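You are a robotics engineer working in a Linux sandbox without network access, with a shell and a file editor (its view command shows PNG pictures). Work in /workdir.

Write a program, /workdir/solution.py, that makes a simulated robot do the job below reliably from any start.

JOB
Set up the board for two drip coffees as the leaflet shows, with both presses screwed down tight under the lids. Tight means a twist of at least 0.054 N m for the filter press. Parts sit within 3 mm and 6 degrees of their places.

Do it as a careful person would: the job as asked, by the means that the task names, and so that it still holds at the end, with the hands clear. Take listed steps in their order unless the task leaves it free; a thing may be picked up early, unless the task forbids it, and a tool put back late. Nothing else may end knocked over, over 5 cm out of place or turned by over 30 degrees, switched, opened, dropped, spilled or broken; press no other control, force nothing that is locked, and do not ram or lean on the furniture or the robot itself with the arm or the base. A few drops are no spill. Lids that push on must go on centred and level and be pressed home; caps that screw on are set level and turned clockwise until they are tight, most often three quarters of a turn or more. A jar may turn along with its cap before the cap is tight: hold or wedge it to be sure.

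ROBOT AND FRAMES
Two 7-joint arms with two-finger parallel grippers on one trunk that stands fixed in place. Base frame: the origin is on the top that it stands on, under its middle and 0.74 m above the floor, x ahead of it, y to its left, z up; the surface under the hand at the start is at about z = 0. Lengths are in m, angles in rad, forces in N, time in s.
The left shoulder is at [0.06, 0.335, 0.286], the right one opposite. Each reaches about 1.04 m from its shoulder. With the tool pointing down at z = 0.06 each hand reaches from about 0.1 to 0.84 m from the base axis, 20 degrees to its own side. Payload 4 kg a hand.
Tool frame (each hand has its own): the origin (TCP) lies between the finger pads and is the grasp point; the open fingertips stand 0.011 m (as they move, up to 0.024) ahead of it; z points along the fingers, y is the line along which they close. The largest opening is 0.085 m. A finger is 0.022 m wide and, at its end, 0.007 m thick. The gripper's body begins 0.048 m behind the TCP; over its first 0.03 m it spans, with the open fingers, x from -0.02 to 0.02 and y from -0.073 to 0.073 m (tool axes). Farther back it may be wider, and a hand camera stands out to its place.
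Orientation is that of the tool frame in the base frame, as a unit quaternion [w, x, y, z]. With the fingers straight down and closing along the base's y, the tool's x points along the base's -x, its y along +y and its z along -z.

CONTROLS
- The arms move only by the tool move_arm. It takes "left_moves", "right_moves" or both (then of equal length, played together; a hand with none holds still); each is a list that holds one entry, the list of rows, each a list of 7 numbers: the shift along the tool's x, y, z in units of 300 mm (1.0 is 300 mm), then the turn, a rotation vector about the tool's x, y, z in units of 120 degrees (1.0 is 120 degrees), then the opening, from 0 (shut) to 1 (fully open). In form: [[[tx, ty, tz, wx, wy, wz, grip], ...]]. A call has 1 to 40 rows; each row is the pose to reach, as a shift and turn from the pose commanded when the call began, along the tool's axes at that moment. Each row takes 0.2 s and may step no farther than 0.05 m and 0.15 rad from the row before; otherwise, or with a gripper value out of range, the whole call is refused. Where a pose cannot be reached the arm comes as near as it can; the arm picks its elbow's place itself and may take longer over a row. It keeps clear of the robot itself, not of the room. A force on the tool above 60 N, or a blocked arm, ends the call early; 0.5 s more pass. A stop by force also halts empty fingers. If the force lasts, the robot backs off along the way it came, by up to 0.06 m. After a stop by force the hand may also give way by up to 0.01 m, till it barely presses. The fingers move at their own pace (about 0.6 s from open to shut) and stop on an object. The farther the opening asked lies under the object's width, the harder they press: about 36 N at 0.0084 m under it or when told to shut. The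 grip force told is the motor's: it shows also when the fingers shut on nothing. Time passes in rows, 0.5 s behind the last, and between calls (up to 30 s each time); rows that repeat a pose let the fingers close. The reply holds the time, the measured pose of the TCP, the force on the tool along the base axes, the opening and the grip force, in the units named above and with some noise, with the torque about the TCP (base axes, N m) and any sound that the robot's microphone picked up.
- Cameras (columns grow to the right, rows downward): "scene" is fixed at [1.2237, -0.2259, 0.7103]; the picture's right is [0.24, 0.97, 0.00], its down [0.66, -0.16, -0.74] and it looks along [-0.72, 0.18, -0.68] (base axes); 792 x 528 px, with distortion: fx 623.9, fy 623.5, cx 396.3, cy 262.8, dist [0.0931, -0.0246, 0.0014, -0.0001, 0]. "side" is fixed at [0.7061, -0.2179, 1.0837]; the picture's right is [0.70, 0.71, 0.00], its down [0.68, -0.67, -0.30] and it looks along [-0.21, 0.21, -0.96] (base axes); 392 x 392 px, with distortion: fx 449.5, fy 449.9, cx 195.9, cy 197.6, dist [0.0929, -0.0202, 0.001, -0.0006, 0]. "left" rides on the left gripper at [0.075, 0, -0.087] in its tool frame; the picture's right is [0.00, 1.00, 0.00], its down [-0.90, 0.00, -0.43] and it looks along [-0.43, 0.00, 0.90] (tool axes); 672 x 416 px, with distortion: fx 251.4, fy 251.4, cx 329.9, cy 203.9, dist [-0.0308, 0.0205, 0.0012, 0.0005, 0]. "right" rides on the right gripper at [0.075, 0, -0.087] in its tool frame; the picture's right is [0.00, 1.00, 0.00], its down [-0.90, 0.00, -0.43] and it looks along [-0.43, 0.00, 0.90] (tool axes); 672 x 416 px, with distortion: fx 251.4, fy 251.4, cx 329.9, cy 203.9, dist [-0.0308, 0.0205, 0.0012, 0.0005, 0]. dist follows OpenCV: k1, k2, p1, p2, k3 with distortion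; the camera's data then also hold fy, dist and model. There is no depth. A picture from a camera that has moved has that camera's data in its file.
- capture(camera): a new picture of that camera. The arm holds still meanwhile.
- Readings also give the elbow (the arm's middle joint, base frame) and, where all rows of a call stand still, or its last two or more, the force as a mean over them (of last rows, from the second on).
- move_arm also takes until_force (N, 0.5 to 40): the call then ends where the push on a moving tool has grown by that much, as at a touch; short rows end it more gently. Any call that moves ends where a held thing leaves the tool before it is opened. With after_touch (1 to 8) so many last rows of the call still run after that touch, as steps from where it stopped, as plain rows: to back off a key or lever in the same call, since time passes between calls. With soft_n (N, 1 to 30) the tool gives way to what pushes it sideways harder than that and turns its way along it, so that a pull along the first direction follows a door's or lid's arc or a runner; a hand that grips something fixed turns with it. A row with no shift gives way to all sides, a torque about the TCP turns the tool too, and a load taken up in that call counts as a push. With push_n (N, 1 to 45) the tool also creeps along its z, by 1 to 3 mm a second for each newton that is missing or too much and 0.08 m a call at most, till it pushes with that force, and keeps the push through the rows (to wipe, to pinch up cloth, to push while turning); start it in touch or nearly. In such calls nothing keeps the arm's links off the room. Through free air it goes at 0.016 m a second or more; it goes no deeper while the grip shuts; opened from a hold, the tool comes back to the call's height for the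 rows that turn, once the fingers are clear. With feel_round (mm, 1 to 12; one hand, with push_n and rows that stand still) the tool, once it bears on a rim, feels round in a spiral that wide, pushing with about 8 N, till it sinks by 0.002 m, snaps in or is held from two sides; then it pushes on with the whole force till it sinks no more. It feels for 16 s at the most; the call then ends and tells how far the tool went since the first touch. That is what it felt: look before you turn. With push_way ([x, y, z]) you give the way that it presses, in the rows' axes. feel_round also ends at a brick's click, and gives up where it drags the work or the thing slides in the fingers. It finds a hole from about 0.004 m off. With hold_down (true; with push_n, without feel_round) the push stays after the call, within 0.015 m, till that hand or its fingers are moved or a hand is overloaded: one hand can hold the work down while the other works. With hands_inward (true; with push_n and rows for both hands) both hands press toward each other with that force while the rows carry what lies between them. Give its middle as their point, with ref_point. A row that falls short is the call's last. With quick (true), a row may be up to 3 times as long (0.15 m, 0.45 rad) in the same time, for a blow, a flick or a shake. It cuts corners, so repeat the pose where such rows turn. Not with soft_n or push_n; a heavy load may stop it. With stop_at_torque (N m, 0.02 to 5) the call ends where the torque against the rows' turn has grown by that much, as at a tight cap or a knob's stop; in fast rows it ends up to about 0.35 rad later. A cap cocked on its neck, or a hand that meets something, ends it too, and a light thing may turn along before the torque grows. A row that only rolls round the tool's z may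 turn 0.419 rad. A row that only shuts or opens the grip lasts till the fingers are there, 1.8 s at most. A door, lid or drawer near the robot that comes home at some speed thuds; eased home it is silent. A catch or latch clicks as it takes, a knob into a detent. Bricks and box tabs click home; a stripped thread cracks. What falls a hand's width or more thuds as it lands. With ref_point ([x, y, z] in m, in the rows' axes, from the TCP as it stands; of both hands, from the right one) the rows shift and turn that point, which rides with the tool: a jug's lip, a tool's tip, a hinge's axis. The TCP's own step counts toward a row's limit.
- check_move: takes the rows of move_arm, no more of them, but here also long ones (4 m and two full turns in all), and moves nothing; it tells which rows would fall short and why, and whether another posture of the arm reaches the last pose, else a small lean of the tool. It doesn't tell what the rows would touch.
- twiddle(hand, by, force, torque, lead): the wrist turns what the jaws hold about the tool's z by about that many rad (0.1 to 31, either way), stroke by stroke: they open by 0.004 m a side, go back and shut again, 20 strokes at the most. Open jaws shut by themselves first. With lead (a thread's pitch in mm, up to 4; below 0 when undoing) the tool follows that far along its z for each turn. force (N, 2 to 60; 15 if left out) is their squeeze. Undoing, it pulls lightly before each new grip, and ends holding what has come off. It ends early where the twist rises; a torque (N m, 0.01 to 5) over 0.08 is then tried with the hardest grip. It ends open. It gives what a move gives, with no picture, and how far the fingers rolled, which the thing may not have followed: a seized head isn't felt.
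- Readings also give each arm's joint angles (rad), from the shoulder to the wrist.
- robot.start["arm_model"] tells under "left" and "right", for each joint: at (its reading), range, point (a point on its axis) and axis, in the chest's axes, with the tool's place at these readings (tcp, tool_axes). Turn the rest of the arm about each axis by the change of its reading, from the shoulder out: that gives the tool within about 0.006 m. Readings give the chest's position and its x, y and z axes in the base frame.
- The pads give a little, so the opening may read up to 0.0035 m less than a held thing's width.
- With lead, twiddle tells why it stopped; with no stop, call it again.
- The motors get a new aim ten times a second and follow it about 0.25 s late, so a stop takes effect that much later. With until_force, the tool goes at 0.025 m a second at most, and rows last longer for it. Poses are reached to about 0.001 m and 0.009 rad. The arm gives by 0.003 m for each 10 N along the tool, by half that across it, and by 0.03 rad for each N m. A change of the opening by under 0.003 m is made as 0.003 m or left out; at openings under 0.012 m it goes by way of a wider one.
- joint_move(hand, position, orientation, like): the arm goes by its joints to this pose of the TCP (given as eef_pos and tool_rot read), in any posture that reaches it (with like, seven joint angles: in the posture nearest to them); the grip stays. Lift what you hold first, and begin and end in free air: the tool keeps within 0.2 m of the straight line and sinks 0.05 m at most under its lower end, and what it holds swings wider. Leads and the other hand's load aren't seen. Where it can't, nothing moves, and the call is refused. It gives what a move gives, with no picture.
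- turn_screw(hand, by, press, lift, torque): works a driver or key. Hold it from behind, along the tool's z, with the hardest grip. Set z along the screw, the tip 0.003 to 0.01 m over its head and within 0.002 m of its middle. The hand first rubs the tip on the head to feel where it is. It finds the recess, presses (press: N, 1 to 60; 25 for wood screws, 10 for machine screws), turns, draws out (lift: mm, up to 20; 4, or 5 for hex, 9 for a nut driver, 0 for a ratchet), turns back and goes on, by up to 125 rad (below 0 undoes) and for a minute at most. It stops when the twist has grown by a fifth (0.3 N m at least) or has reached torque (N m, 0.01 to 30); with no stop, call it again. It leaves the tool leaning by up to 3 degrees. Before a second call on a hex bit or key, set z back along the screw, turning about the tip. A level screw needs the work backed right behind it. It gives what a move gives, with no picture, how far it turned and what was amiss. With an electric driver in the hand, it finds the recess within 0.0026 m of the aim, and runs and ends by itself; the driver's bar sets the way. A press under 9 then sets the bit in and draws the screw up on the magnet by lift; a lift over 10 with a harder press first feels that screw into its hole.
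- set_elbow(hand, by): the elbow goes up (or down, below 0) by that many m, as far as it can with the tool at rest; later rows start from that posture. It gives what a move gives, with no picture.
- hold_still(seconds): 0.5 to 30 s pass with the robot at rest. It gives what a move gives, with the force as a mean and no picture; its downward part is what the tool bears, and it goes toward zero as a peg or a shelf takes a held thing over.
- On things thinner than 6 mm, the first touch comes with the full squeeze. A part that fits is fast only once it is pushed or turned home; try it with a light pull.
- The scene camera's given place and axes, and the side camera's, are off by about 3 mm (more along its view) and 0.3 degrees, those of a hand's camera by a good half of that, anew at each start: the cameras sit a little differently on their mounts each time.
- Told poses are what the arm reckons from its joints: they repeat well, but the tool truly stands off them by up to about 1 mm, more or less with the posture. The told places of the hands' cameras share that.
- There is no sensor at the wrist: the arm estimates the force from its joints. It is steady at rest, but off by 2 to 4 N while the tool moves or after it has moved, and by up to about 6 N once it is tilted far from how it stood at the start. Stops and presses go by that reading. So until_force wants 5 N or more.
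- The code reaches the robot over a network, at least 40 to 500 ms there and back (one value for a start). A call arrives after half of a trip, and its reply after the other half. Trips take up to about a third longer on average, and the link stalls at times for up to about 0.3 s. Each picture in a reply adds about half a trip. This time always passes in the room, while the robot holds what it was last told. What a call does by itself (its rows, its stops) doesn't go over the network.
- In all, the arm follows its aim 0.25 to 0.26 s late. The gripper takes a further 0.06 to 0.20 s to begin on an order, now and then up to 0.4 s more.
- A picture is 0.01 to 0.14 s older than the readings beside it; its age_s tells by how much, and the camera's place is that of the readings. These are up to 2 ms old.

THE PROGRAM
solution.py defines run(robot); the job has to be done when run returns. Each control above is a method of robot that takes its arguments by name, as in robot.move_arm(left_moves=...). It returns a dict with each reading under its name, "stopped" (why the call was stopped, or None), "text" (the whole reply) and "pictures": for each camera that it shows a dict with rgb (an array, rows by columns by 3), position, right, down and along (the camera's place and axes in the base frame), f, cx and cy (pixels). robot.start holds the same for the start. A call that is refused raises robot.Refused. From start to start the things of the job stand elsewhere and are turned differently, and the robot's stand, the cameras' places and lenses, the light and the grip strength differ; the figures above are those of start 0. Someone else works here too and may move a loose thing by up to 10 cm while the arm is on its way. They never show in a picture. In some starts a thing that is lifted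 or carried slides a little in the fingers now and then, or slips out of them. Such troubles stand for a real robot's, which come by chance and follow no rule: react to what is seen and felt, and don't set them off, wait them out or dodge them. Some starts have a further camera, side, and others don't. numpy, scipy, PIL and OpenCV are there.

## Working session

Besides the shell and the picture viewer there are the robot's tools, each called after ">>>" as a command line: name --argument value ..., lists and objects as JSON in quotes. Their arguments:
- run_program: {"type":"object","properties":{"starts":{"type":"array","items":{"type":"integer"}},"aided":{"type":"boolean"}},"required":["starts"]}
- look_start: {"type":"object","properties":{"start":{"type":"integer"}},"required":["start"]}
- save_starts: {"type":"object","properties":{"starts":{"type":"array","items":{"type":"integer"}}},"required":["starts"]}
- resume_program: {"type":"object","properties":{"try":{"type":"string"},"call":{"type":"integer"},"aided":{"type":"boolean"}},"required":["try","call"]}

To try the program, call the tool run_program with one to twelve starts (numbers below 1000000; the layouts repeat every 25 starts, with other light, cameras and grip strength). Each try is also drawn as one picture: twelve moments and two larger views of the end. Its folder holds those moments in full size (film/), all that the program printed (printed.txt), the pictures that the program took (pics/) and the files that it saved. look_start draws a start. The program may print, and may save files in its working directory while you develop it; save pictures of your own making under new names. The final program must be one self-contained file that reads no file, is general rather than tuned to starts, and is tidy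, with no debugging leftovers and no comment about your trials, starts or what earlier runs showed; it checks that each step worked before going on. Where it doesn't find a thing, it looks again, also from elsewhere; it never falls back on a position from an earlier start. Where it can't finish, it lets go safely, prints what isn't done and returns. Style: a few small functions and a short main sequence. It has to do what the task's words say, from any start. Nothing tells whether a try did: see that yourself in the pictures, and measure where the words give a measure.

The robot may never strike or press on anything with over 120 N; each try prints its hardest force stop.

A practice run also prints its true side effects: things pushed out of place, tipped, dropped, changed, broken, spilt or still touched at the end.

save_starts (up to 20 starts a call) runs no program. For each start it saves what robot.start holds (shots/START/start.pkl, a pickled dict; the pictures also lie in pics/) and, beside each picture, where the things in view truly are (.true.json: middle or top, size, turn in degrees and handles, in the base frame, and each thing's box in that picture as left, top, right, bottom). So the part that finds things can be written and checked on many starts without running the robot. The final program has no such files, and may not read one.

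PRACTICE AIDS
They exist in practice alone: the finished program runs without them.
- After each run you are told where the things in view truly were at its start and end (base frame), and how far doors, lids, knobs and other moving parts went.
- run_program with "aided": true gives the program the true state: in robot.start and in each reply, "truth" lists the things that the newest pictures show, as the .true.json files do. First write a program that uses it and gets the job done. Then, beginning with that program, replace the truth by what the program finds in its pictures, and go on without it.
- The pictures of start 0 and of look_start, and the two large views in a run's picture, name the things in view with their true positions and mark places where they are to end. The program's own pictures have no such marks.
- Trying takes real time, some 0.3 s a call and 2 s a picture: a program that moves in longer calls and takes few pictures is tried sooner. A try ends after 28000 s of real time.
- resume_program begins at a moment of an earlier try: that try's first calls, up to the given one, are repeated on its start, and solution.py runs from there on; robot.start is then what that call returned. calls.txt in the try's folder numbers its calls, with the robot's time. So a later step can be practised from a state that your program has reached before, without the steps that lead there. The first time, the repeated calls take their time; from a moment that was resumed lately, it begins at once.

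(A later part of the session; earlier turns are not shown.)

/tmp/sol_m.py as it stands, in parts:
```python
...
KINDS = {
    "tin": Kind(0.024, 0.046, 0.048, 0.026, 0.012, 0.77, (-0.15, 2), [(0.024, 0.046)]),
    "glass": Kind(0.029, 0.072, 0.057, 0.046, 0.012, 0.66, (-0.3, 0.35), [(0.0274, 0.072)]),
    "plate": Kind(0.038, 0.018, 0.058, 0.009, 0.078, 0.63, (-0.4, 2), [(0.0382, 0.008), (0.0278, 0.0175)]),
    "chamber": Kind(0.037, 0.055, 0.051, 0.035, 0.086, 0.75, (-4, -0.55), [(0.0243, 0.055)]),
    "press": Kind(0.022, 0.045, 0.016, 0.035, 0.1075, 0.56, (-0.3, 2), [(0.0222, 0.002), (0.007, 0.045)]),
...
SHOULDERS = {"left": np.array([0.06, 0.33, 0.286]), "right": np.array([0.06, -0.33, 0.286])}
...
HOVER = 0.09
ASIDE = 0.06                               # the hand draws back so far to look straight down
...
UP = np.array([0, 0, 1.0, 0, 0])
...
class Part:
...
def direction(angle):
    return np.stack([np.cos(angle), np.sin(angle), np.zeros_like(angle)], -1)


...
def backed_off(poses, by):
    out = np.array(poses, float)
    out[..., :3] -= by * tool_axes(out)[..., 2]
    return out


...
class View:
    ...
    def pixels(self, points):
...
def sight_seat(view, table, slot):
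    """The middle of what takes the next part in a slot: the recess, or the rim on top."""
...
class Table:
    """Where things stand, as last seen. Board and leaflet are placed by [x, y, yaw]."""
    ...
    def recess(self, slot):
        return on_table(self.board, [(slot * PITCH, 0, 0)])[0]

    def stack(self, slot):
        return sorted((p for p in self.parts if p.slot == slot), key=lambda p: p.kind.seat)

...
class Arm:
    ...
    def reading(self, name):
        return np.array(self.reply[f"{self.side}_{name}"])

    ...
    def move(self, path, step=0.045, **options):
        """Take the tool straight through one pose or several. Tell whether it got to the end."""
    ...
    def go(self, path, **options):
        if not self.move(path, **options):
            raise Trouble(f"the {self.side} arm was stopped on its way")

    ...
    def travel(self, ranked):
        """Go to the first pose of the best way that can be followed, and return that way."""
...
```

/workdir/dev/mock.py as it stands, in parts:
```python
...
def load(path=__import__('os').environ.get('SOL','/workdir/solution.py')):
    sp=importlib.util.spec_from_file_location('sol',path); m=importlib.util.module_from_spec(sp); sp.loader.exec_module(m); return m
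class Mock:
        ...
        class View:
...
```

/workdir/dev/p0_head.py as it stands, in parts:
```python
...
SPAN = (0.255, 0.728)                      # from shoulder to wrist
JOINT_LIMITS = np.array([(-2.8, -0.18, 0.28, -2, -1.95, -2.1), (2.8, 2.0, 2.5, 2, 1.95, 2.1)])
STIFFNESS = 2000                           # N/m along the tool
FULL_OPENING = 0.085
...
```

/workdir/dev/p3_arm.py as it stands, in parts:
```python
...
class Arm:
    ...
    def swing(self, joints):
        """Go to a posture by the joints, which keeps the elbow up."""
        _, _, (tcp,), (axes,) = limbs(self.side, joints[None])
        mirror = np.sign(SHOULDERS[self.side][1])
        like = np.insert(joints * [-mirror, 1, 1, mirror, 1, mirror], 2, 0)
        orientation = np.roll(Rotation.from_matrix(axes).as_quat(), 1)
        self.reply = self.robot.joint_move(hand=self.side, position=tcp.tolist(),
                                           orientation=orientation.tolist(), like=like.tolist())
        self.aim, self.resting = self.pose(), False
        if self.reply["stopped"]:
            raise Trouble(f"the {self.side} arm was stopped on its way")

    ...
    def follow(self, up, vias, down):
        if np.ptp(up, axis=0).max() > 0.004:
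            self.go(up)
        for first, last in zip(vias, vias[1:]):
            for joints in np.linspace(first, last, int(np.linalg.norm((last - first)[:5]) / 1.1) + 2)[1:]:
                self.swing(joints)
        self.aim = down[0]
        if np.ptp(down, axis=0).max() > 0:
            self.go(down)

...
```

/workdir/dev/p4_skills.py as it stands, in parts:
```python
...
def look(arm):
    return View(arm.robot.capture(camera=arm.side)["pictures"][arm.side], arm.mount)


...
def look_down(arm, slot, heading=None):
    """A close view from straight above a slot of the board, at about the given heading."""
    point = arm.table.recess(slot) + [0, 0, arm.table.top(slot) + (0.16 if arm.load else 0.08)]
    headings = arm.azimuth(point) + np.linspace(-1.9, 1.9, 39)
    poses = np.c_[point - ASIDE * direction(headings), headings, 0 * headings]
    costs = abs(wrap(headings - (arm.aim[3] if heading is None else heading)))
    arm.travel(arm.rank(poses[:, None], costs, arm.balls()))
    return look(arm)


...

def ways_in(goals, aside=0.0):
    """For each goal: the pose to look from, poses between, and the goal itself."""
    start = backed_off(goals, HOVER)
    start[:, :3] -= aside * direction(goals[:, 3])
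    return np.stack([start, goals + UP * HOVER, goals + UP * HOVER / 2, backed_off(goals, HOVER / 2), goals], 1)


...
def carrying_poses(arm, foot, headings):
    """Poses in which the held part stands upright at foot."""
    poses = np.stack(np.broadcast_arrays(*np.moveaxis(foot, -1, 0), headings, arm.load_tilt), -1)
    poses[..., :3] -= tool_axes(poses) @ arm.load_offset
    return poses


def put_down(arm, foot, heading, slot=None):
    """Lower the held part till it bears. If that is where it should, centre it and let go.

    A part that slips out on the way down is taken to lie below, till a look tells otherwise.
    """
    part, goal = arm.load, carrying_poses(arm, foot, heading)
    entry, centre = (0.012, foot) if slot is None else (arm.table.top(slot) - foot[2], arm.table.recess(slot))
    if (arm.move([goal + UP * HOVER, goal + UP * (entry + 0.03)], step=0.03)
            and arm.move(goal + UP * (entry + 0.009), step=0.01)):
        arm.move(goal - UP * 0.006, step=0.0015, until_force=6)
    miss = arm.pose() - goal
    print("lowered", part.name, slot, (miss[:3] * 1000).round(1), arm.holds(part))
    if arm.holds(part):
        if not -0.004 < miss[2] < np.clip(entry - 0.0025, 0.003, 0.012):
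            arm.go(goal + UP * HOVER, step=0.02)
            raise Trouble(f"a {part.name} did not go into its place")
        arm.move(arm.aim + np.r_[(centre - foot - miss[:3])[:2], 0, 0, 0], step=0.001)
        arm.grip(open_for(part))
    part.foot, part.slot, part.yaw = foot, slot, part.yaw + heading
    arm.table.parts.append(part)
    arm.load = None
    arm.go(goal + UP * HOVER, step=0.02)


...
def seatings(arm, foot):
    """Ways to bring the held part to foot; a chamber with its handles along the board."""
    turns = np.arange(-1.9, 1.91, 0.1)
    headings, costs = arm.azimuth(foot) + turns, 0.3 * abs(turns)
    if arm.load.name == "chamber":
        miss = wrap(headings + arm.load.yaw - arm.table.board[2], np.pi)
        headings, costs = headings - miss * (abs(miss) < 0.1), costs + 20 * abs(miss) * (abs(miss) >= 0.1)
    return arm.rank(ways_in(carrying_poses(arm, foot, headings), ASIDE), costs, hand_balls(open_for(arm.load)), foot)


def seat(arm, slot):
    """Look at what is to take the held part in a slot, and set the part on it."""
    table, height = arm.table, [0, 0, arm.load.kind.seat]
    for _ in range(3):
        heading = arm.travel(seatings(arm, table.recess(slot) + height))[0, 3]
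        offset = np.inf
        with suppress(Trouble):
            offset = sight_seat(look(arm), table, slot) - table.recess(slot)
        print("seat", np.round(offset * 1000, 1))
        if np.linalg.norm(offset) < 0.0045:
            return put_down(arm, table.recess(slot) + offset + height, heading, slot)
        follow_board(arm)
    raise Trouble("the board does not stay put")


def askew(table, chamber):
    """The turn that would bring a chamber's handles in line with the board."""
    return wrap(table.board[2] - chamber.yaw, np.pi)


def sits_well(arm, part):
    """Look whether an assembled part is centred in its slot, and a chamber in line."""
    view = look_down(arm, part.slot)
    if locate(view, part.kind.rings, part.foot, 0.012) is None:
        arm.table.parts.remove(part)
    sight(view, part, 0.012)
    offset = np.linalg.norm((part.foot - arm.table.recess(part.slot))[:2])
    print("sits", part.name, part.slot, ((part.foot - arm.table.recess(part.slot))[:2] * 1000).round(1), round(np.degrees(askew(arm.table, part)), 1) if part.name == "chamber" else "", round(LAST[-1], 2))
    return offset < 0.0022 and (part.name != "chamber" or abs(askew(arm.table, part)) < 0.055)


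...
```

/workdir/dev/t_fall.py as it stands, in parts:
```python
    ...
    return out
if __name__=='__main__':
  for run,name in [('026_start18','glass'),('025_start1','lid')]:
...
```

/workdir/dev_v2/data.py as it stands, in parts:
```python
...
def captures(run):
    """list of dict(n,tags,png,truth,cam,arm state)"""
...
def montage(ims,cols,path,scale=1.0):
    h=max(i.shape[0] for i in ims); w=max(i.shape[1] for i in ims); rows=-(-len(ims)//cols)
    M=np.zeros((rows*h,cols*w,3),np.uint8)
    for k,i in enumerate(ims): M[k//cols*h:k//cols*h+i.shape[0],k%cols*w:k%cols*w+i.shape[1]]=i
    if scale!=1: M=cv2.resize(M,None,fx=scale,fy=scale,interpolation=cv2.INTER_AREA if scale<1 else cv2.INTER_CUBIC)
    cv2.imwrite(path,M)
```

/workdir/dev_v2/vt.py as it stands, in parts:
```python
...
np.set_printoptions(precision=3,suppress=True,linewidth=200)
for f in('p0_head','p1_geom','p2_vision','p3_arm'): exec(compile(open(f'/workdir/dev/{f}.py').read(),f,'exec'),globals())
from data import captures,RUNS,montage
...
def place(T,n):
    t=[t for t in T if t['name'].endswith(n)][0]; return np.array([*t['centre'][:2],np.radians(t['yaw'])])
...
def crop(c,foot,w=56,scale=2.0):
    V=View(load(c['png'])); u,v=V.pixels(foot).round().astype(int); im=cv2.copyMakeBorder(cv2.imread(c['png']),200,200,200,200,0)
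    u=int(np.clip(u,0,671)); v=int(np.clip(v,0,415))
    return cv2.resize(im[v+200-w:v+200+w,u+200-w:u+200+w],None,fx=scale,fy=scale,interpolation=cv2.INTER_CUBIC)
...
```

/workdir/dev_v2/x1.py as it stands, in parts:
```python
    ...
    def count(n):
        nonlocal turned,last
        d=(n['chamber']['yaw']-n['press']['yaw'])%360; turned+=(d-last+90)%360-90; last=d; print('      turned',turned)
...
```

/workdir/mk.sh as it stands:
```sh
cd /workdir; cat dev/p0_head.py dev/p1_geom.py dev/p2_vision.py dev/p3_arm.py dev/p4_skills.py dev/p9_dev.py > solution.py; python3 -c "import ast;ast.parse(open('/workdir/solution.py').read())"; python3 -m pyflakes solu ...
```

```bash
cd /workdir && python3 - <<'E'
import re
def sub(f,a,b,n=1):
    s=open(f).read(); assert s.count(a)>=1,(f,a); assert n!=1 or s.count(a)==1,(f,a,s.count(a)); open(f,'w').write(s.replace(a,b))
H,G,V,A,S=[f'dev/{x}.py' for x in('p0_head','p1_geom','p2_vision','p3_arm','p4_skills')]
import shutil,os
if not os.path.exists('dev_v3'): shutil.copytree('dev','dev_v3')
# wrist limit and real start of a sweep
sub(H,"(-2.8, -0.18, 0.28, -2, -1.95, -2.1), (2.8, 2.0, 2.5, 2, 1.95, 2.1)","(-2.8, -0.18, 0.28, -1.35, -1.95, -2.1), (2.8, 2.0, 2.5, 1.35, 1.95, 2.1)")
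sub(A,"""        mirror = np.sign(SHOULDERS[self.side][1])
        like = np.insert(joints * [-mirror, 1, 1, mirror, 1, mirror], 2, 0)
""","""        like = np.insert(joints * JOINT_SENSES[self.side], 2, 0)
""")
sub(H,"STIFFNESS =",'JOINT_SENSES = {"left": [-1, 1, 1, 1, 1, 1], "right": [1, 1, 1, -1, 1, -1]}\nSTIFFNESS =')
sub(A,"""            self.go(up)
        for first""","""            self.go(up)
        vias[0] = np.delete(self.reading("joint angles"), 2) * JOINT_SENSES[self.side]
        for first""")
# put_down
sub(S,"arm.move(goal - UP * 0.006, step=0.0015, until_force=6)","arm.move(goal - UP * 0.012, step=0.0015, until_force=6)")
sub(S,"if not -0.004 < miss[2]","if not -0.0105 < miss[2]")
# seat
sub(S,'''def ways_in(goals, aside=0.0):
    """For each goal: the pose to look from, poses between, and the goal itself."""
    start = backed_off(goals, HOVER)
    start[:, :3] -= aside * direction(goals[:, 3])
    return np.stack([start, goals + UP * HOVER, goals + UP * HOVER / 2, backed_off(goals, HOVER / 2), goals], 1)
''','''def ways_in(goals):
    """For each goal: poses on the ways to it, along the tool and from above, and the goal."""
    return np.stack([backed_off(goals, HOVER), goals + UP * HOVER, goals + UP * HOVER / 2,
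                     backed_off(goals, HOVER / 2), goals], 1)
''')
sub(S,"ways_in(carrying_poses(arm, foot, headings), ASIDE)","ways_in(carrying_poses(arm, foot, headings))")
sub(S,'''        heading = arm.travel(seatings(arm, table.recess(slot) + height))[0, 3]
        offset = np.inf
        with suppress(Trouble):
            offset = sight_seat(look(arm), table, slot) - table.recess(slot)
        print("seat", np.round(offset * 1000, 1))
        if np.linalg.norm(offset) < 0.0045:
            return put_down(arm, table.recess(slot) + offset + height, heading, slot)
''','''        ranked, offset = seatings(arm, table.recess(slot) + height), np.inf
        view = look_down(arm, slot, ranked[0][1][0, 3] if ranked else None)
        with suppress(Trouble):
            offset = sight_seat(view, table, slot) - table.recess(slot)
        print("seat", np.round(offset * 1000, 1))
        if np.linalg.norm(offset) < 0.0045:
            return put_down(arm, table.recess(slot) + offset + height, arm.travel(ranked)[0, 3], slot)
''')
sub(S,"(0.16 if arm.load else 0.08)","(0.135 if arm.load else 0.08)")
sub(S,"abs(askew(arm.table, part)) < 0.055","abs(askew(arm.table, part)) < 0.065")
E
cat > dev/t_f0.py <<'E'
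exec(open('/workdir/dev/vt.py').read())
for s in (25,30,34,35,36,38,42):
    C=[c for c in captures(f'027_start{s}') if 'survey_view' in c['tags']]
    T={}
    for c in C:
        for t in c['truth']: T[(t['name'],tuple(np.round(t['centre'],2)))]=t
    print(s,len(C))
    for t in T.values():
        if t['tilt']>10: print('   ',{k:v for k,v in t.items() if k not in('box',)})
E
python3 dev/t_f0.py
```

```text
25 16
    {'name': 'coffee glass', 'centre': [0.922, -0.096, 0.026], 'size': [0.058, 0.058, 0.072], 'yaw': -36.0, 'tilt': 86, 'foot_top_z': [-0.017, 0.07]}
    {'name': 'filter lid', 'centre': [0.274, 0.091, 0.015], 'size': [0.056, 0.056, 0.033], 'yaw': 48.0, 'tilt': 129, 'foot_top_z': [-0.022, 0.052]}
    {'name': 'filter press', 'centre': [0.157, 0.01, 0.015], 'size': [0.044, 0.044, 0.045], 'yaw': -127.0, 'tilt': 108, 'foot_top_z': [-0.021, 0.051]}
30 16
    {'name': 'coffee glass', 'centre': [0.217, 0.069, 0.026], 'size': [0.058, 0.058, 0.072], 'yaw': -170.0, 'tilt': 86, 'foot_top_z': [-0.008, 0.061]}
    {'name': 'filter lid', 'centre': [0.163, -0.108, 0.015], 'size': [0.056, 0.056, 0.033], 'yaw': 1.0, 'tilt': 129, 'foot_top_z': [-0.022, 0.052]}
    {'name': 'filter press', 'centre': [0.875, 0.108, 0.015], 'size': [0.044, 0.044, 0.045], 'yaw': -83.0, 'tilt': 108, 'foot_top_z': [-0.021, 0.05]}
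34 14
    {'name': 'coffee glass', 'centre': [0.018, -0.162, 0.026], 'size': [0.058, 0.058, 0.072], 'yaw': 101.0, 'tilt': 86, 'foot_top_z': [-0.013, 0.066]}
    {'name': 'filter lid', 'centre': [0.637, -0.003, 0.015], 'size': [0.056, 0.056, 0.033], 'yaw': 155.0, 'tilt': 129, 'foot_top_z': [-0.026, 0.057]}
    {'name': 'filter press', 'centre': [0.739, -0.104, 0.014], 'size': [0.044, 0.044, 0.045], 'yaw': -131.0, 'tilt': 107, 'foot_top_z': [-0.018, 0.046]}
35 16
    {'name': 'filter lid', 'centre': [0.708, 0.125, 0.015], 'size': [0.056, 0.056, 0.033], 'yaw': 24.0, 'tilt': 129, 'foot_top_z': [-0.022, 0.053]}
    {'name': 'coffee glass', 'centre': [0.987, -0.097, 0.026], 'size': [0.058, 0.058, 0.072], 'yaw': 115.0, 'tilt': 86, 'foot_top_z': [-0.015, 0.068]}
    {'name': 'filter press', 'centre': [0.957, 0.199, 0.015], 'size': [0.044, 0.044, 0.045], 'yaw': 42.0, 'tilt': 108, 'foot_top_z': [-0.017, 0.046]}
36 16
    {'name': 'filter lid', 'centre': [0.848, 0.043, 0.015], 'size': [0.056, 0.056, 0.033], 'yaw': -59.0, 'tilt': 129, 'foot_top_z': [-0.022, 0.053]}
    {'name': 'coffee glass', 'centre': [0.57, 0.049, 0.026], 'size': [0.058, 0.058, 0.072], 'yaw': 175.0, 'tilt': 86, 'foot_top_z': [-0.017, 0.07]}
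    {'name': 'filter press', 'centre': [0.097, 0.076, 0.015], 'size': [0.044, 0.044, 0.045], 'yaw': -60.0, 'tilt': 108, 'foot_top_z': [-0.016, 0.045]}
38 16
    {'name': 'coffee glass', 'centre': [0.917, 0.145, 0.026], 'size': [0.058, 0.058, 0.072], 'yaw': 118.0, 'tilt': 86, 'foot_top_z': [-0.016, 0.069]}
    {'name': 'filter lid', 'centre': [0.816, -0.094, 0.015], 'size': [0.056, 0.056, 0.033], 'yaw': 129.0, 'tilt': 129, 'foot_top_z': [-0.022, 0.052]}
    {'name': 'filter press', 'centre': [0.506, -0.114, 0.015], 'size': [0.044, 0.044, 0.045], 'yaw': 179.0, 'tilt': 108, 'foot_top_z': [-0.021, 0.05]}
42 16
    {'name': 'coffee glass', 'centre': [0.27, 0.386, 0.026], 'size': [0.058, 0.058, 0.072], 'yaw': 56.0, 'tilt': 86, 'foot_top_z': [-0.012, 0.065]}
    {'name': 'filter lid', 'centre': [0.279, -0.205, -0.725], 'size': [0.056, 0.056, 0.033], 'yaw': 59.0, 'tilt': 129, 'foot_top_z': [-0.762, -0.687]}
    {'name': 'filter press', 'centre': [0.102, 0.452, 0.015], 'size': [0.044, 0.044, 0.045], 'yaw': -118.0, 'tilt': 108, 'foot_top_z': [-0.022, 0.051]}
```

```bash
cd /workdir && cat > dev/t_f1.py <<'E'
exec(open('/workdir/dev/vt.py').read())
name=sys.argv[1]; ims=[]
for s in (25,30,34,35,36,38,42):
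    C=[c for c in captures(f'027_start{s}') if 'survey_view' in c['tags']]
    T={}
    for c in C:
        for t in c['truth']: T[(t['name'],tuple(np.round(t['centre'],2)))]=t
    t=[t for t in T.values() if t['tilt']>10 and name in t['name']][0]; p=np.array(t['centre'])
    C=C[:8]; V=[View(load(c['png'])) for c in C]
    d=[np.linalg.norm(v.position-p)+(9 if not (20<v.pixels(p)[0]<650 and 20<v.pixels(p)[1]<396) else 0) for v in V]
    for i in np.argsort(d)[:5]: ims.append(crop(C[i],p,32,3.5))
montage(ims,5,'/workdir/v/f1.png',0.85)
E
python3 dev/t_f1.py glass
```

```text
(no output)
```

View /workdir/v/f1.png

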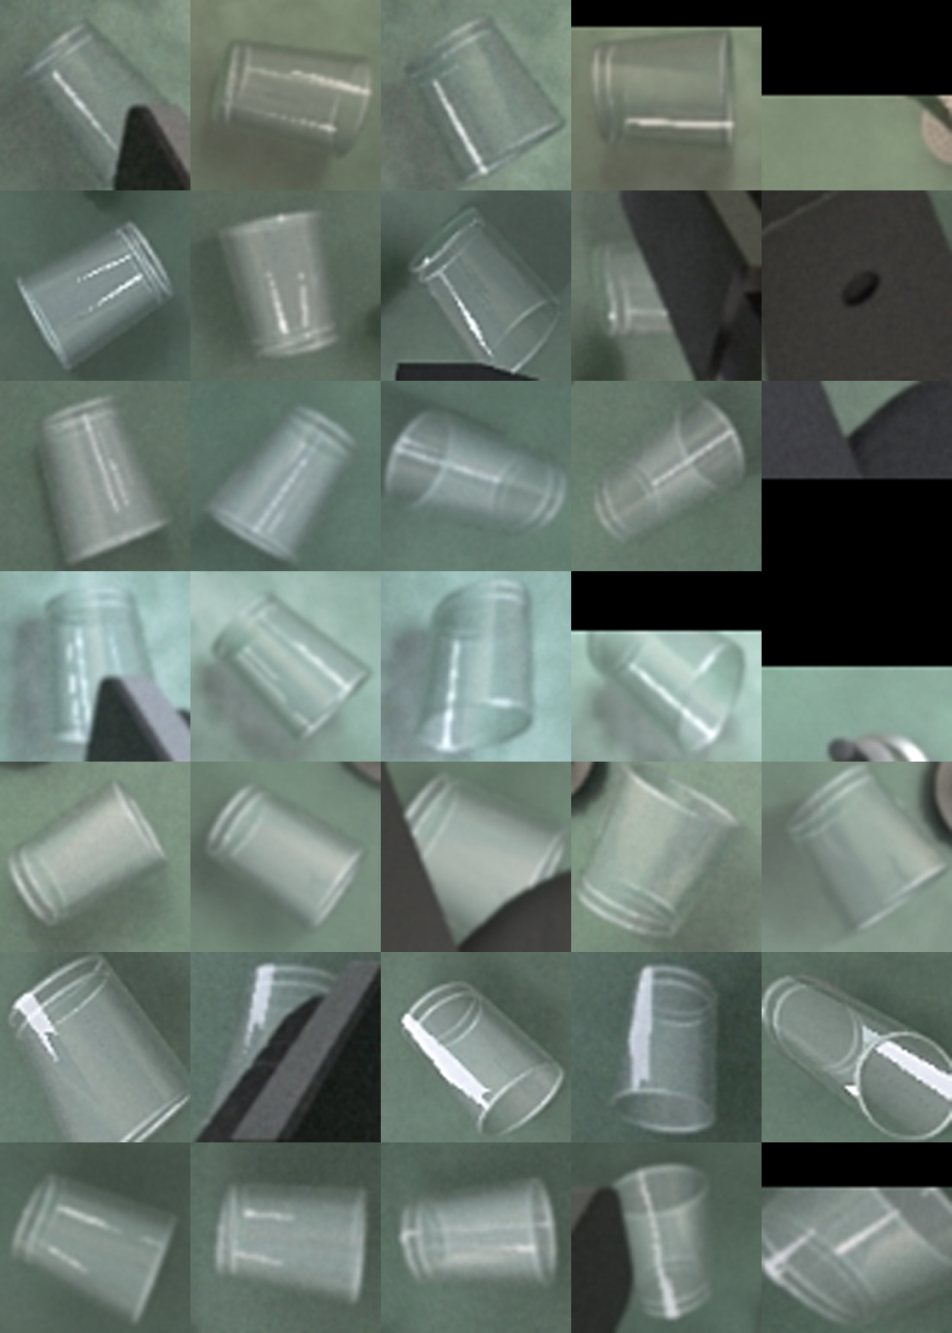

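```bash
cd /workdir && sed -i 's/crop(C\[i\],p,32,3.5)/crop(C[i],p,24,4.5)/' dev/t_f1.py && python3 dev/t_f1.py lid && cp v/f1.png v/f1a.png && python3 dev/t_f1.py press && python3 -c "
import cv2,numpy as np
a=cv2.imread('v/f1a.png');b=cv2.imread('v/f1.png');w=a.shape[1]*4//5
cv2.imwrite('v/f1.png',np.hstack([a[:,:w],b[:,:w]]))"
```

```text
(no output)
```

View /workdir/v/f1.png

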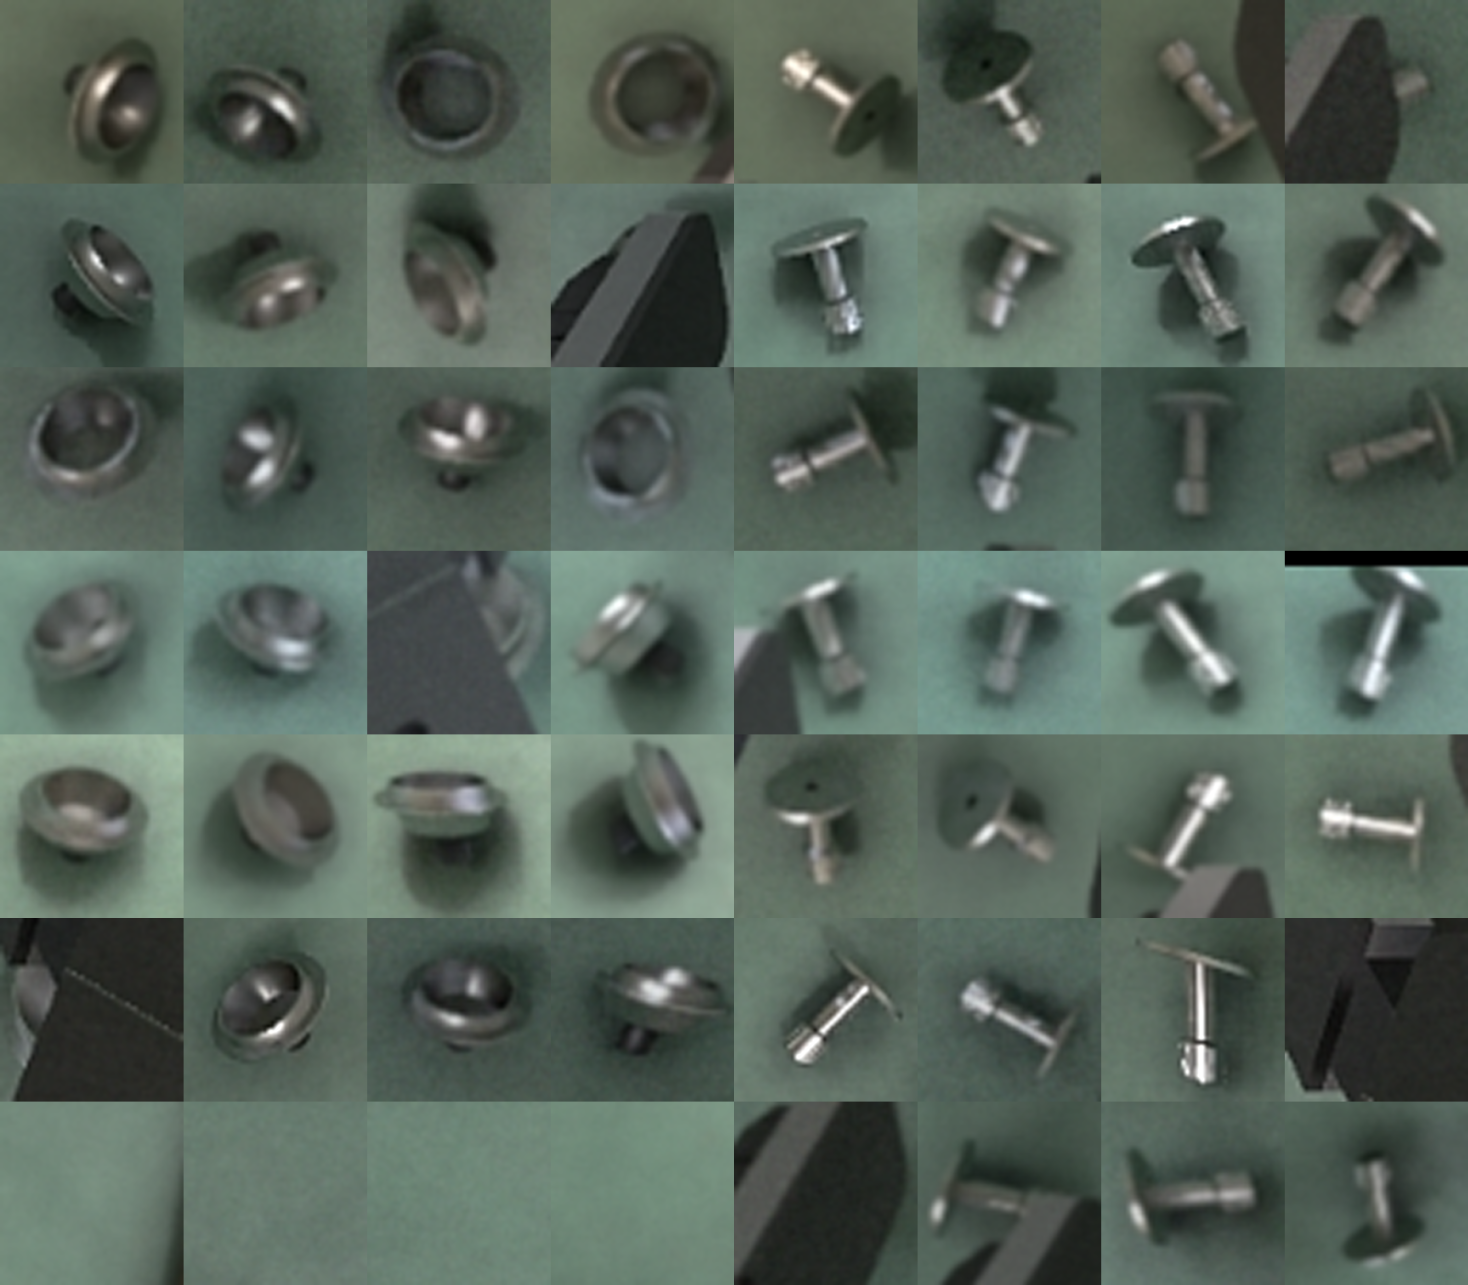

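```bash
cd /workdir && cat > dev/t_f2.py <<'E'
exec(open('/workdir/dev/vt.py').read())
# lean, waist height, width, rings, side
FALLS={'glass':(1.501,0.04,0.0536,[(0.0235,0.001),(0.024,0.007),(0.028,0.072)],[(0.0245,0.008),(0.0285,0.068)]),
 'lid':(2.25,0.007,0.0564,[(0.0282,0.007),(0.021,0)],None),
 'press':(1.885,0.001,0.0444,[(0.0222,0.001)],[(0.005,0.01),(0.005,0.03)])}
def curves(name):
    lean,waist,width,rings,side=FALLS[name]
    a=np.linspace(0,2*np.pi,17)
    c=[direction(a)*r+[0,0,h-waist] for r,h in rings]
    if side: c+=[np.linspace((s*side[0][0],0,side[0][1]-waist),(s*side[1][0],0,side[1][1]-waist),17) for s in(-1,1)]
    return np.array(c)
def edges(view,blur):
    im=cv2.GaussianBlur(view.image*np.float32([1,2]),(0,0),0.6)
    down,right=np.gradient(im,axis=(0,1))
    e=((right+1j*down)**2).sum(-1)/((right**2+down**2).sum(-1)+0.03**2)
    return cv2.GaussianBlur(np.float32(np.dstack([e.real,e.imag])),(0,0),blur)
def points(view,name,places):
    lean,waist,width,*_=FALLS[name]
    centre=places*[1,1,0]+[0,0,width/2*np.sin(lean)]
    axis=np.cos(lean)*UP[:3]-np.sin(lean)*direction(places[:,2])
    across=np.cross(axis,centre-view.position); across/=np.linalg.norm(across,axis=1,keepdims=True)
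    R=np.float32(np.stack([across,np.cross(axis,across),axis],1))
    return np.float32(centre)[:,None,None]+np.float32(curves(name))@R[:,None]
def scores(view,name,places,gap):
    E=edges(view,max(0.3,0.5*gap*view.picture['f']/view.position[2])); s=[]
    for part in np.array_split(places,len(places)//8000+1):
        px=np.float32(view.pixels(points(view,name,part)))
        t=np.diff(px,axis=2)@np.complex64([1,1j]); mid=(px[:,:,1:]+px[:,:,:-1])/2
        T=(cv2.remap(E,mid.reshape(len(part),-1,2),None,cv2.INTER_LINEAR)@np.complex64([1,1j])).reshape(t.shape)
        s.append(-(T*np.exp(-2j*np.angle(t))).real.mean(2))
    return np.concatenate(s)
def sets():
    for s in (25,30,34,35,36,38,42):
        C=[c for c in captures(f'027_start{s}') if 'survey_view' in c['tags']]; T={}
        for c in C:
            for t in c['truth']: T[(t['name'],tuple(np.round(t['centre'],2)))]=t
        T=list(T.values()); P=[Part(t['name'].split()[-1],np.array([*t['centre'][:2],0])) for t in T if t['name'].split()[-1] in KINDS and t['tilt']<20]
        table=Table(place(T,'leaflet'),place(T,'board'),[],P)
        fallen={t['name'].split()[-1]:np.array(t['centre']) for t in T if t['tilt']>20 and t['centre'][2]>0}
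        for k,cc in enumerate((C[:len(C)//2],C[len(C)//2:])): yield f'{s}{"ab"[k]}',table,cc,fallen
def refine(views,name,places,gaps,combine):
    steps=np.mgrid[-1:2,-1:2,-30:31:30].reshape(3,-1).T
    for gap in gaps:
        S=np.array([scores(v,name,places,gap) for v in views]); s=combine(S)
        o=np.argsort(-s)[:300]; best=places[o]
        places=np.unique((best[:,None]+steps*gap/3).reshape(-1,3),axis=0)
    return best[0],s[o[0]],S[:,o[0]]
if __name__=='__main__':
    name=sys.argv[1]; ims=[]; G={}
    for tag,table,C,fallen in sets():
        if name not in fallen: continue
        views=[View(load(c['png'])) for c in C]; p=fallen[name]
        places=np.mgrid[-0.024:0.025:0.004,-0.024:0.025:0.004,0:6.28:np.pi/12].reshape(3,-1).T+p*[1,1,0]
        b,s,S=refine(views,name,places,0.004*0.7**np.arange(4),lambda S:np.sort(S.mean(2),0)[-3:].mean(0))
        o=np.argsort(-S.mean(1))[:3]
        print(tag,((b-p)[:2]*1000).round(0),round(np.degrees(b[2])),round(s,2),S[o].mean(0).round(2),np.sort(S.mean(1))[::-1][:6].round(2)); G[tag]=b
        for i in o[:2]:
            im=crop(C[i],p,28,4); uv=views[i].pixels(p).round()
            for c in views[i].pixels(points(views[i],name,b[None]))[0]:
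                for q in (c-uv+28+0.5)*4-0.5: cv2.circle(im,tuple(q.round().astype(int)),1,(0,0,255),-1)
            ims.append(im)
    montage(ims,7,f'/workdir/v/f2{name}.png'); pickle.dump(G,open(f'/workdir/v/fall_{name}.pkl','wb'))
E
for n in glass lid press; do python3 dev/t_f2.py $n; done; python3 -c "
import cv2,numpy as np
cv2.imwrite('v/f2.png',np.vstack([cv2.imread(f'v/f2{n}.png')[:448] for n in('glass','lid','press')]))"
```

```text
25a [-3. -1.] 60 0.31 [0.22 0.16 0.27 0.27 0.62] [0.32 0.32 0.29 0.21 0.07 0.  ]
25b [-4. -4.] 58 0.29 [ 0.25 -0.03  0.31  0.27  0.66] [0.3  0.29 0.28 0.23 0.14 0.  ]
30a [1. 6.] 245 0.38 [0.32 0.06 0.42 0.46 0.65] [0.47 0.34 0.33 0.03 0.01 0.  ]
30b [2. 5.] 245 0.45 [0.26 0.1  0.53 0.58 0.78] [0.48 0.46 0.41 0.25 0.22 0.  ]
34a [ 5. -3.] 191 0.25 [ 0.03 -0.01  0.36  0.27  0.59] [0.36 0.24 0.15 0.   0.   0.  ]
34b [ 5. -5.] 16 0.36 [0.45 0.35 0.14 0.74 0.11] [ 0.36  0.36  0.36  0.    0.   -0.01]
35a [-2. -1.] 25 0.35 [0.15 0.12 0.41 0.54 0.51] [0.39 0.36 0.29 0.2  0.05 0.  ]
35b [-3. -0.] 25 0.39 [0.17 0.11 0.45 0.48 0.75] [0.41 0.4  0.37 0.11 0.1  0.  ]
36a [13.  2.] 270 0.36 [0.41 0.36 0.16 0.3  0.59] [0.41 0.37 0.31 0.28 0.08 0.07]
36b [ 1. -1.] 92 0.38 [0.4  0.19 0.38 0.52 0.39] [0.44 0.36 0.33 0.29 0.29 0.13]
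38a [-8. -1.] 20 0.53 [0.41 0.36 0.63 0.45 0.79] [0.61 0.51 0.46 0.31 0.09 0.  ]
38b [-6. -4.] 20 0.47 [0.35 0.24 0.58 0.59 0.6 ] [0.48 0.47 0.47 0.34 0.29 0.  ]
42a [ 6. -0.] 160 0.35 [ 0.24 -0.06  0.45  0.57  0.52] [0.39 0.35 0.3  0.21 0.18 0.  ]
42b [3. 0.] 160 0.39 [0.21 0.17 0.38 0.54 0.67] [0.49 0.41 0.28 0.25 0.   0.  ]
25a [-8. -6.] 207 0.69 [0.68 0.7 ] [0.76 0.66 0.65 0.57 0.09 0.02]
25b [-8. -5.] 205 0.57 [0.55 0.6 ] [0.77 0.53 0.42 0.36 0.06 0.  ]
30a [-2. -6.] 260 0.45 [0.44 0.47] [0.52 0.48 0.36 0.32 0.06 0.  ]
30b [-2. -6.] 260 0.46 [0.42 0.49] [0.52 0.47 0.38 0.   0.   0.  ]
34a [9. 5.] 29 0.54 [0.42 0.66] [0.65 0.52 0.45 0.27 0.24 0.1 ]
34b [7. 7.] 32 0.53 [0.5  0.57] [0.71 0.5  0.39 0.33 0.09 0.08]
35a [ 9. -0.] 2 0.54 [0.44 0.64] [0.65 0.58 0.38 0.27 0.19 0.04]
35b [9. 2.] -1 0.55 [0.56 0.55] [0.62 0.56 0.48 0.3  0.04 0.04]
36a [10. -1.] 325 0.68 [0.7  0.65] [0.74 0.69 0.6  0.43 0.07 0.  ]
36b [ 9. -2.] 325 0.72 [0.71 0.73] [0.73 0.73 0.69 0.52 0.51 0.  ]
38a [4. 5.] 33 0.54 [0.55 0.53] [0.75 0.49 0.37 0.11 0.09 0.  ]
38b [4. 4.] 30 0.68 [0.64 0.71] [0.7  0.67 0.66 0.22 0.   0.  ]
25a [-20.   3.] 165 0.51 [0.4  0.49 0.64] [0.71 0.56 0.26 0.   0.   0.  ]
25b [-20.   3.] 166 0.69 [0.49 0.75 0.82] [0.74 0.67 0.65 0.   0.   0.  ]
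30a [-16.  -2.] 182 0.65 [0.11 0.94 0.91] [0.7  0.67 0.58 0.3  0.26 0.  ]
30b [19. -2.] -3 0.71 [0.47 0.87 0.77] [0.79 0.71 0.61 0.33 0.24 0.  ]
34a [ 19. -12.] 325 0.67 [0.2  0.89 0.93] [0.69 0.68 0.64 0.59 0.57 0.53]
34b [ 20. -11.] 325 0.69 [0.37 0.87 0.84] [0.77 0.69 0.62 0.07 0.   0.  ]
35a [24.  5.] 10 0.73 [0.32 0.94 0.93] [0.74 0.74 0.7  0.63 0.23 0.  ]
35b [23.  6.] 13 0.67 [0.23 0.82 0.96] [0.73 0.72 0.56 0.52 0.   0.  ]
36a [-17.  -9.] 211 0.58 [0.25 0.73 0.76] [0.75 0.63 0.36 0.06 0.   0.  ]
36b [-16.  -8.] 213 0.58 [0.25 0.76 0.73] [0.62 0.57 0.55 0.   0.   0.  ]
38a [  3. -20.] 281 0.7 [0.3  0.84 0.94] [0.75 0.72 0.61 0.32 0.08 0.  ]
38b [  1. -22.] 280 0.69 [0.35 0.83 0.89] [0.72 0.68 0.67 0.18 0.   0.  ]
42a [-19.   4.] 164 0.65 [0.29 0.78 0.87] [0.74 0.68 0.53 0.05 0.   0.  ]
42b [-22.   5.] 170 0.32 [0.15 0.46 0.37] [0.73 0.19 0.06 0.   0.   0.  ]
```

View /workdir/v/f2.png

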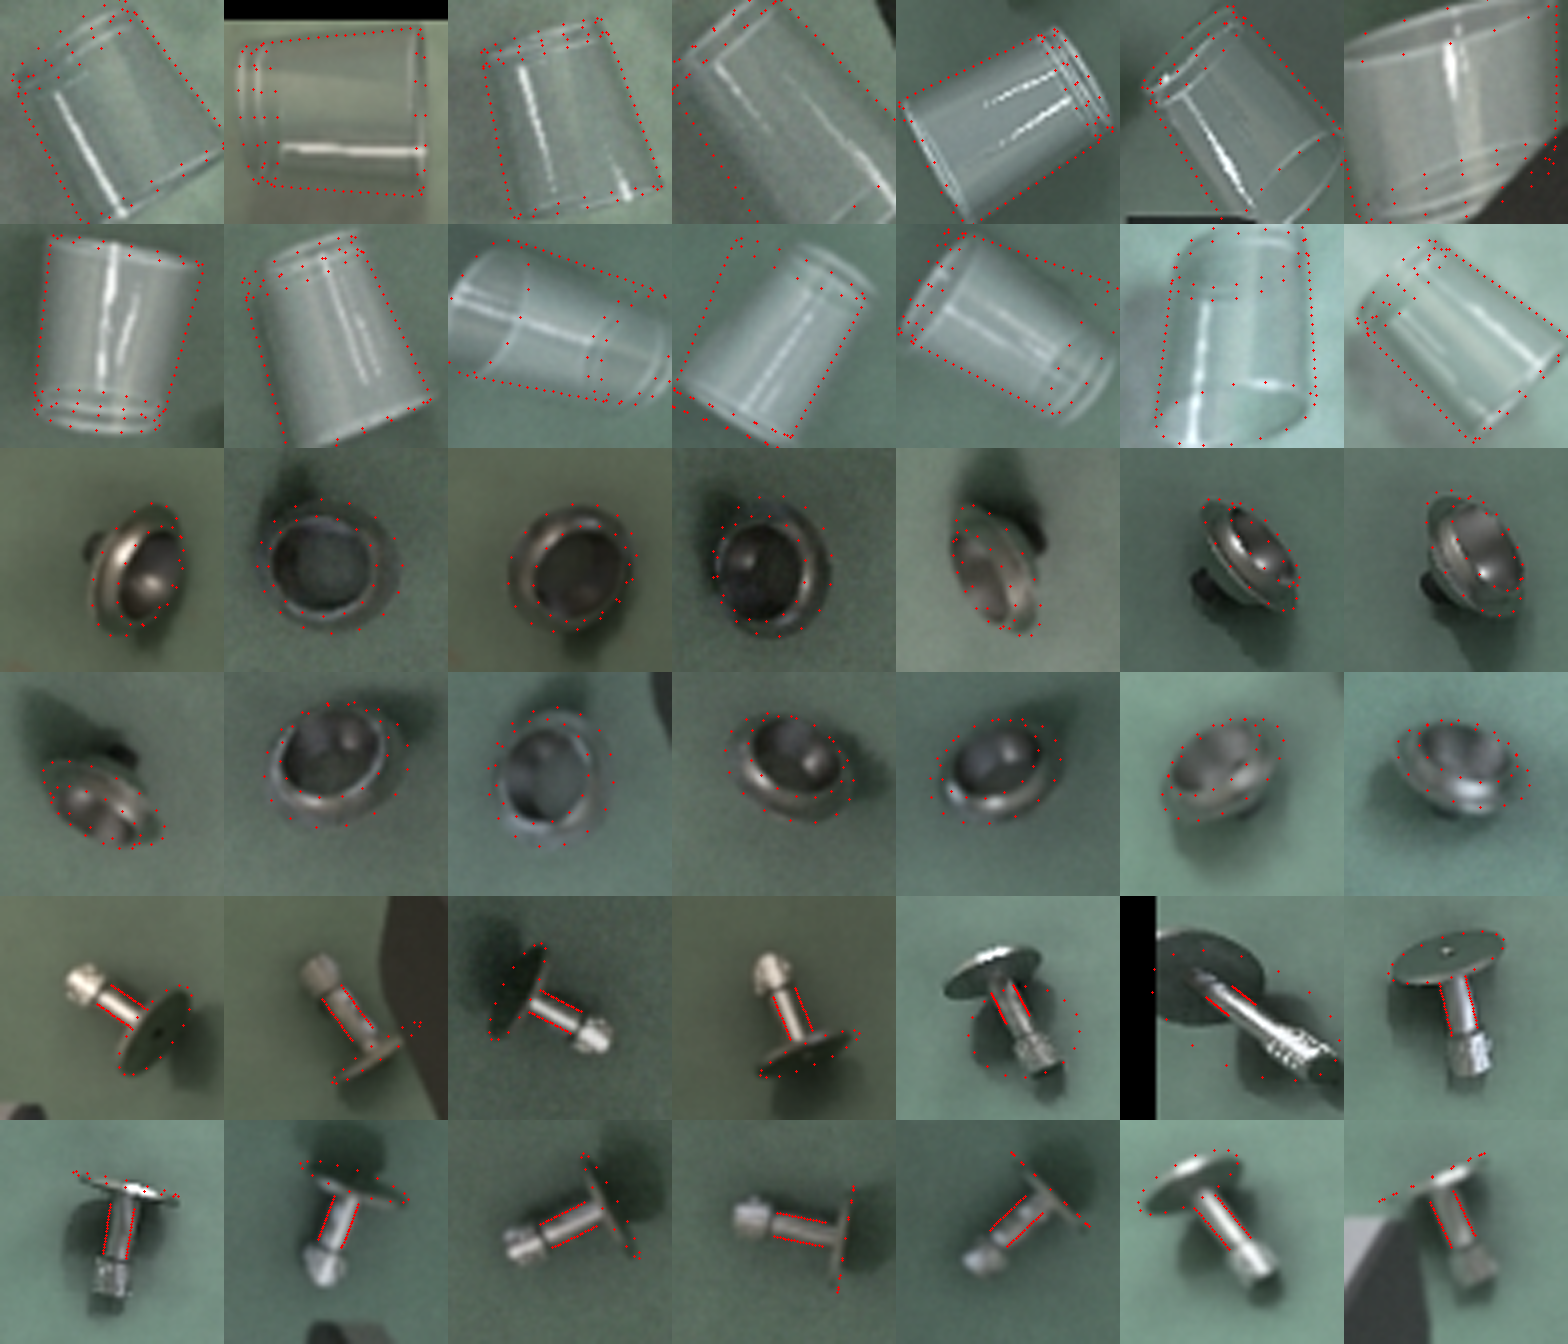

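```bash
cd /workdir && cat > dev/t_f3.py <<'E'
src=open('/workdir/dev/t_f2.py').read().split("if __name__")[0]; exec(src)
def scores(view,name,places,gap):
    E=edges(view,max(0.3,0.5*gap*view.picture['f']/view.position[2])); s=[]
    for part in np.array_split(places,len(places)//8000+1):
        px=np.float32(view.pixels(points(view,name,part)))
        t=np.diff(px,axis=2)@np.complex64([1,1j]); mid=(px[:,:,1:]+px[:,:,:-1])/2
        T=(cv2.remap(E,mid.reshape(len(part),-1,2),None,cv2.INTER_LINEAR)@np.complex64([1,1j])).reshape(t.shape)
        s.append(-(T*np.exp(-2j*np.angle(t))*abs(t)).real.sum(2)/(abs(t).sum(2)+1e-6))
    return np.concatenate(s)
name=sys.argv[1]; G=pickle.load(open(f'/workdir/v/fall_{name}.pkl','rb'))
bad={'glass':('34a','34b','36a'),'press':('30a','42b'),'lid':()}[name]
rs=np.arange(0.002,0.033,0.001); hs=np.arange(-0.004,KINDS[name].height+0.005,0.001); A=[];B=[]
c0=curves
for tag,table,C,fallen in sets():
    if name not in fallen or tag in bad: continue
    views=[View(load(c['png'])) for c in C]; curves=c0
    S=np.array([scores(v,name,G[tag][None],0.002)[0].mean() for v in views])
    for i in np.argsort(-S)[:3]:
        curves=c0; v=views[i]
        places=np.mgrid[-0.003:0.0031:0.001,-0.003:0.0031:0.001,-0.06:0.061:0.03].reshape(3,-1).T+G[tag]
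        b=places[scores(v,name,places,0.001).mean(1).argmax()]
        w=FALLS[name][1]; a=np.linspace(0,2*np.pi,17)
        curves=lambda n:np.array([direction(a)*r+[0,0,h-w] for r in rs for h in hs])
        A.append(scores(v,name,b[None],0.001).reshape(len(rs),-1))
        curves=lambda n:np.array([np.linspace((s*r,0,h-w-0.002),(s*r,0,h-w+0.002),17) for s in(-1,1) for r in rs for h in hs])
        B.append(scores(v,name,b[None],0.001).reshape(2,len(rs),-1).mean(0))
A=np.mean(A,0);B=np.mean(B,0)
from scipy.ndimage import maximum_filter
print(name,'rings',[(round(rs[i]*1000),round(hs[j]*1000),round(float(A[i,j]),2)) for i,j in zip(*np.nonzero((A==maximum_filter(A,3))&(A>0.15)))])
print('sides',[(round(hs[j]*1000),round(rs[B[:,j].argmax()]*1000),round(float(B[:,j].max()),2)) for j in range(0,len(hs),3)])
E
for n in glass lid press; do python3 dev/t_f3.py $n; done
```

```text
Traceback (most recent call last):
  File "/workdir/dev/t_f3.py", line 24, in <module>
    A.append(scores(v,name,b[None],0.001).reshape(len(rs),-1))
             ~~~~~~^^^^^^^^^^^^^^^^^^^^^^
  File "/workdir/dev/t_f3.py", line 7, in scores
    T=(cv2.remap(E,mid.reshape(len(part),-1,2),None,cv2.INTER_LINEAR)@np.complex64([1,1j])).reshape(t.shape)
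       ~~~~~~~~~^^^^^^^^^^^^^^^^^^^^^^^^^^^^^^^^^^^^^^^^^^^^^^^^^^^^^
cv2.error: OpenCV(4.12.0) /io/opencv/modules/imgproc/src/imgwarp.cpp:1713: error: (-215:Assertion failed) dst.cols < SHRT_MAX && dst.rows < SHRT_MAX && src.cols < SHRT_MAX && src.rows < SHRT_MAX in function 'remap'

Traceback (most recent call last):
  File "/workdir/dev/t_f3.py", line 26, in <module>
    B.append(scores(v,name,b[None],0.001).reshape(2,len(rs),-1).mean(0))
             ~~~~~~^^^^^^^^^^^^^^^^^^^^^^
  File "/workdir/dev/t_f3.py", line 7, in scores
    T=(cv2.remap(E,mid.reshape(len(part),-1,2),None,cv2.INTER_LINEAR)@np.complex64([1,1j])).reshape(t.shape)
       ~~~~~~~~~^^^^^^^^^^^^^^^^^^^^^^^^^^^^^^^^^^^^^^^^^^^^^^^^^^^^^
cv2.error: OpenCV(4.12.0) /io/opencv/modules/imgproc/src/imgwarp.cpp:1713: error: (-215:Assertion failed) dst.cols < SHRT_MAX && dst.rows < SHRT_MAX && src.cols < SHRT_MAX && src.rows < SHRT_MAX in function 'remap'

Traceback (most recent call last):
  File "/workdir/dev/t_f3.py", line 26, in <module>
    B.append(scores(v,name,b[None],0.001).reshape(2,len(rs),-1).mean(0))
             ~~~~~~^^^^^^^^^^^^^^^^^^^^^^
  File "/workdir/dev/t_f3.py", line 7, in scores
    T=(cv2.remap(E,mid.reshape(len(part),-1,2),None,cv2.INTER_LINEAR)@np.complex64([1,1j])).reshape(t.shape)
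       ~~~~~~~~~^^^^^^^^^^^^^^^^^^^^^^^^^^^^^^^^^^^^^^^^^^^^^^^^^^^^^
cv2.error: OpenCV(4.12.0) /io/opencv/modules/imgproc/src/imgwarp.cpp:1713: error: (-215:Assertion failed) dst.cols < SHRT_MAX && dst.rows < SHRT_MAX && src.cols < SHRT_MAX && src.rows < SHRT_MAX in function 'remap'
```

```bash
cd /workdir && sed -i 's/mid.reshape(len(part),-1,2),None/mid.reshape(-1,16,2),None/' dev/t_f3.py; for n in glass lid press; do python3 dev/t_f3.py $n; done
```

```text
glass rings [(2, -2, 0.32), (2, 67, 0.19), (4, 3, 0.26), (6, 67, 0.17), (8, -3, 0.34), (9, 67, 0.17), (10, 74, 0.38), (13, 75, 0.39), (14, 4, 0.25), (16, 9, 0.18), (22, -1, 0.44), (22, 7, 0.28), (28, 73, 0.58)]
sides [(-4, 23, 0.09), (-1, 23, 0.28), (2, 23, 0.51), (5, 23, 0.57), (8, 23, 0.58), (11, 24, 0.56), (14, 24, 0.57), (17, 24, 0.58), (20, 25, 0.59), (23, 25, 0.61), (26, 25, 0.63), (29, 25, 0.62), (32, 26, 0.62), (35, 26, 0.62), (38, 26, 0.62), (41, 26, 0.62), (44, 21, 0.61), (47, 27, 0.61), (50, 27, 0.61), (53, 27, 0.61), (56, 27, 0.62), (59, 27, 0.6), (62, 28, 0.62), (65, 28, 0.6), (68, 28, 0.51), (71, 29, 0.33), (74, 29, 0.06)]
lid rings [(2, 21, 0.25), (2, 36, 0.29), (14, 18, 0.37), (15, 29, 0.25), (18, 26, 0.24), (20, 0, 0.7), (29, 7, 0.62), (30, 21, 0.15)]
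sides [(-4, 19, 0.11), (-1, 19, 0.39), (2, 20, 0.54), (5, 19, 0.49), (8, 28, 0.58), (11, 28, 0.57), (14, 28, 0.48), (17, 28, 0.39), (20, 28, 0.34), (23, 27, 0.32), (26, 27, 0.3), (29, 27, 0.25), (32, 27, 0.17), (35, 28, 0.12)]
press rings [(2, -4, 0.28), (2, 0, 0.4), (2, 48, 0.52), (5, -4, 0.27), (21, 1, 0.48)]
sides [(-4, 22, 0.21), (-1, 22, 0.33), (2, 22, 0.42), (5, 22, 0.41), (8, 4, 0.35), (11, 4, 0.69), (14, 4, 0.85), (17, 5, 0.9), (20, 5, 0.93), (23, 4, 0.95), (26, 4, 0.92), (29, 4, 0.79), (32, 4, 0.43), (35, 8, 0.36), (38, 7, 0.64), (41, 7, 0.58), (44, 7, 0.38), (47, 10, 0.09)]
```

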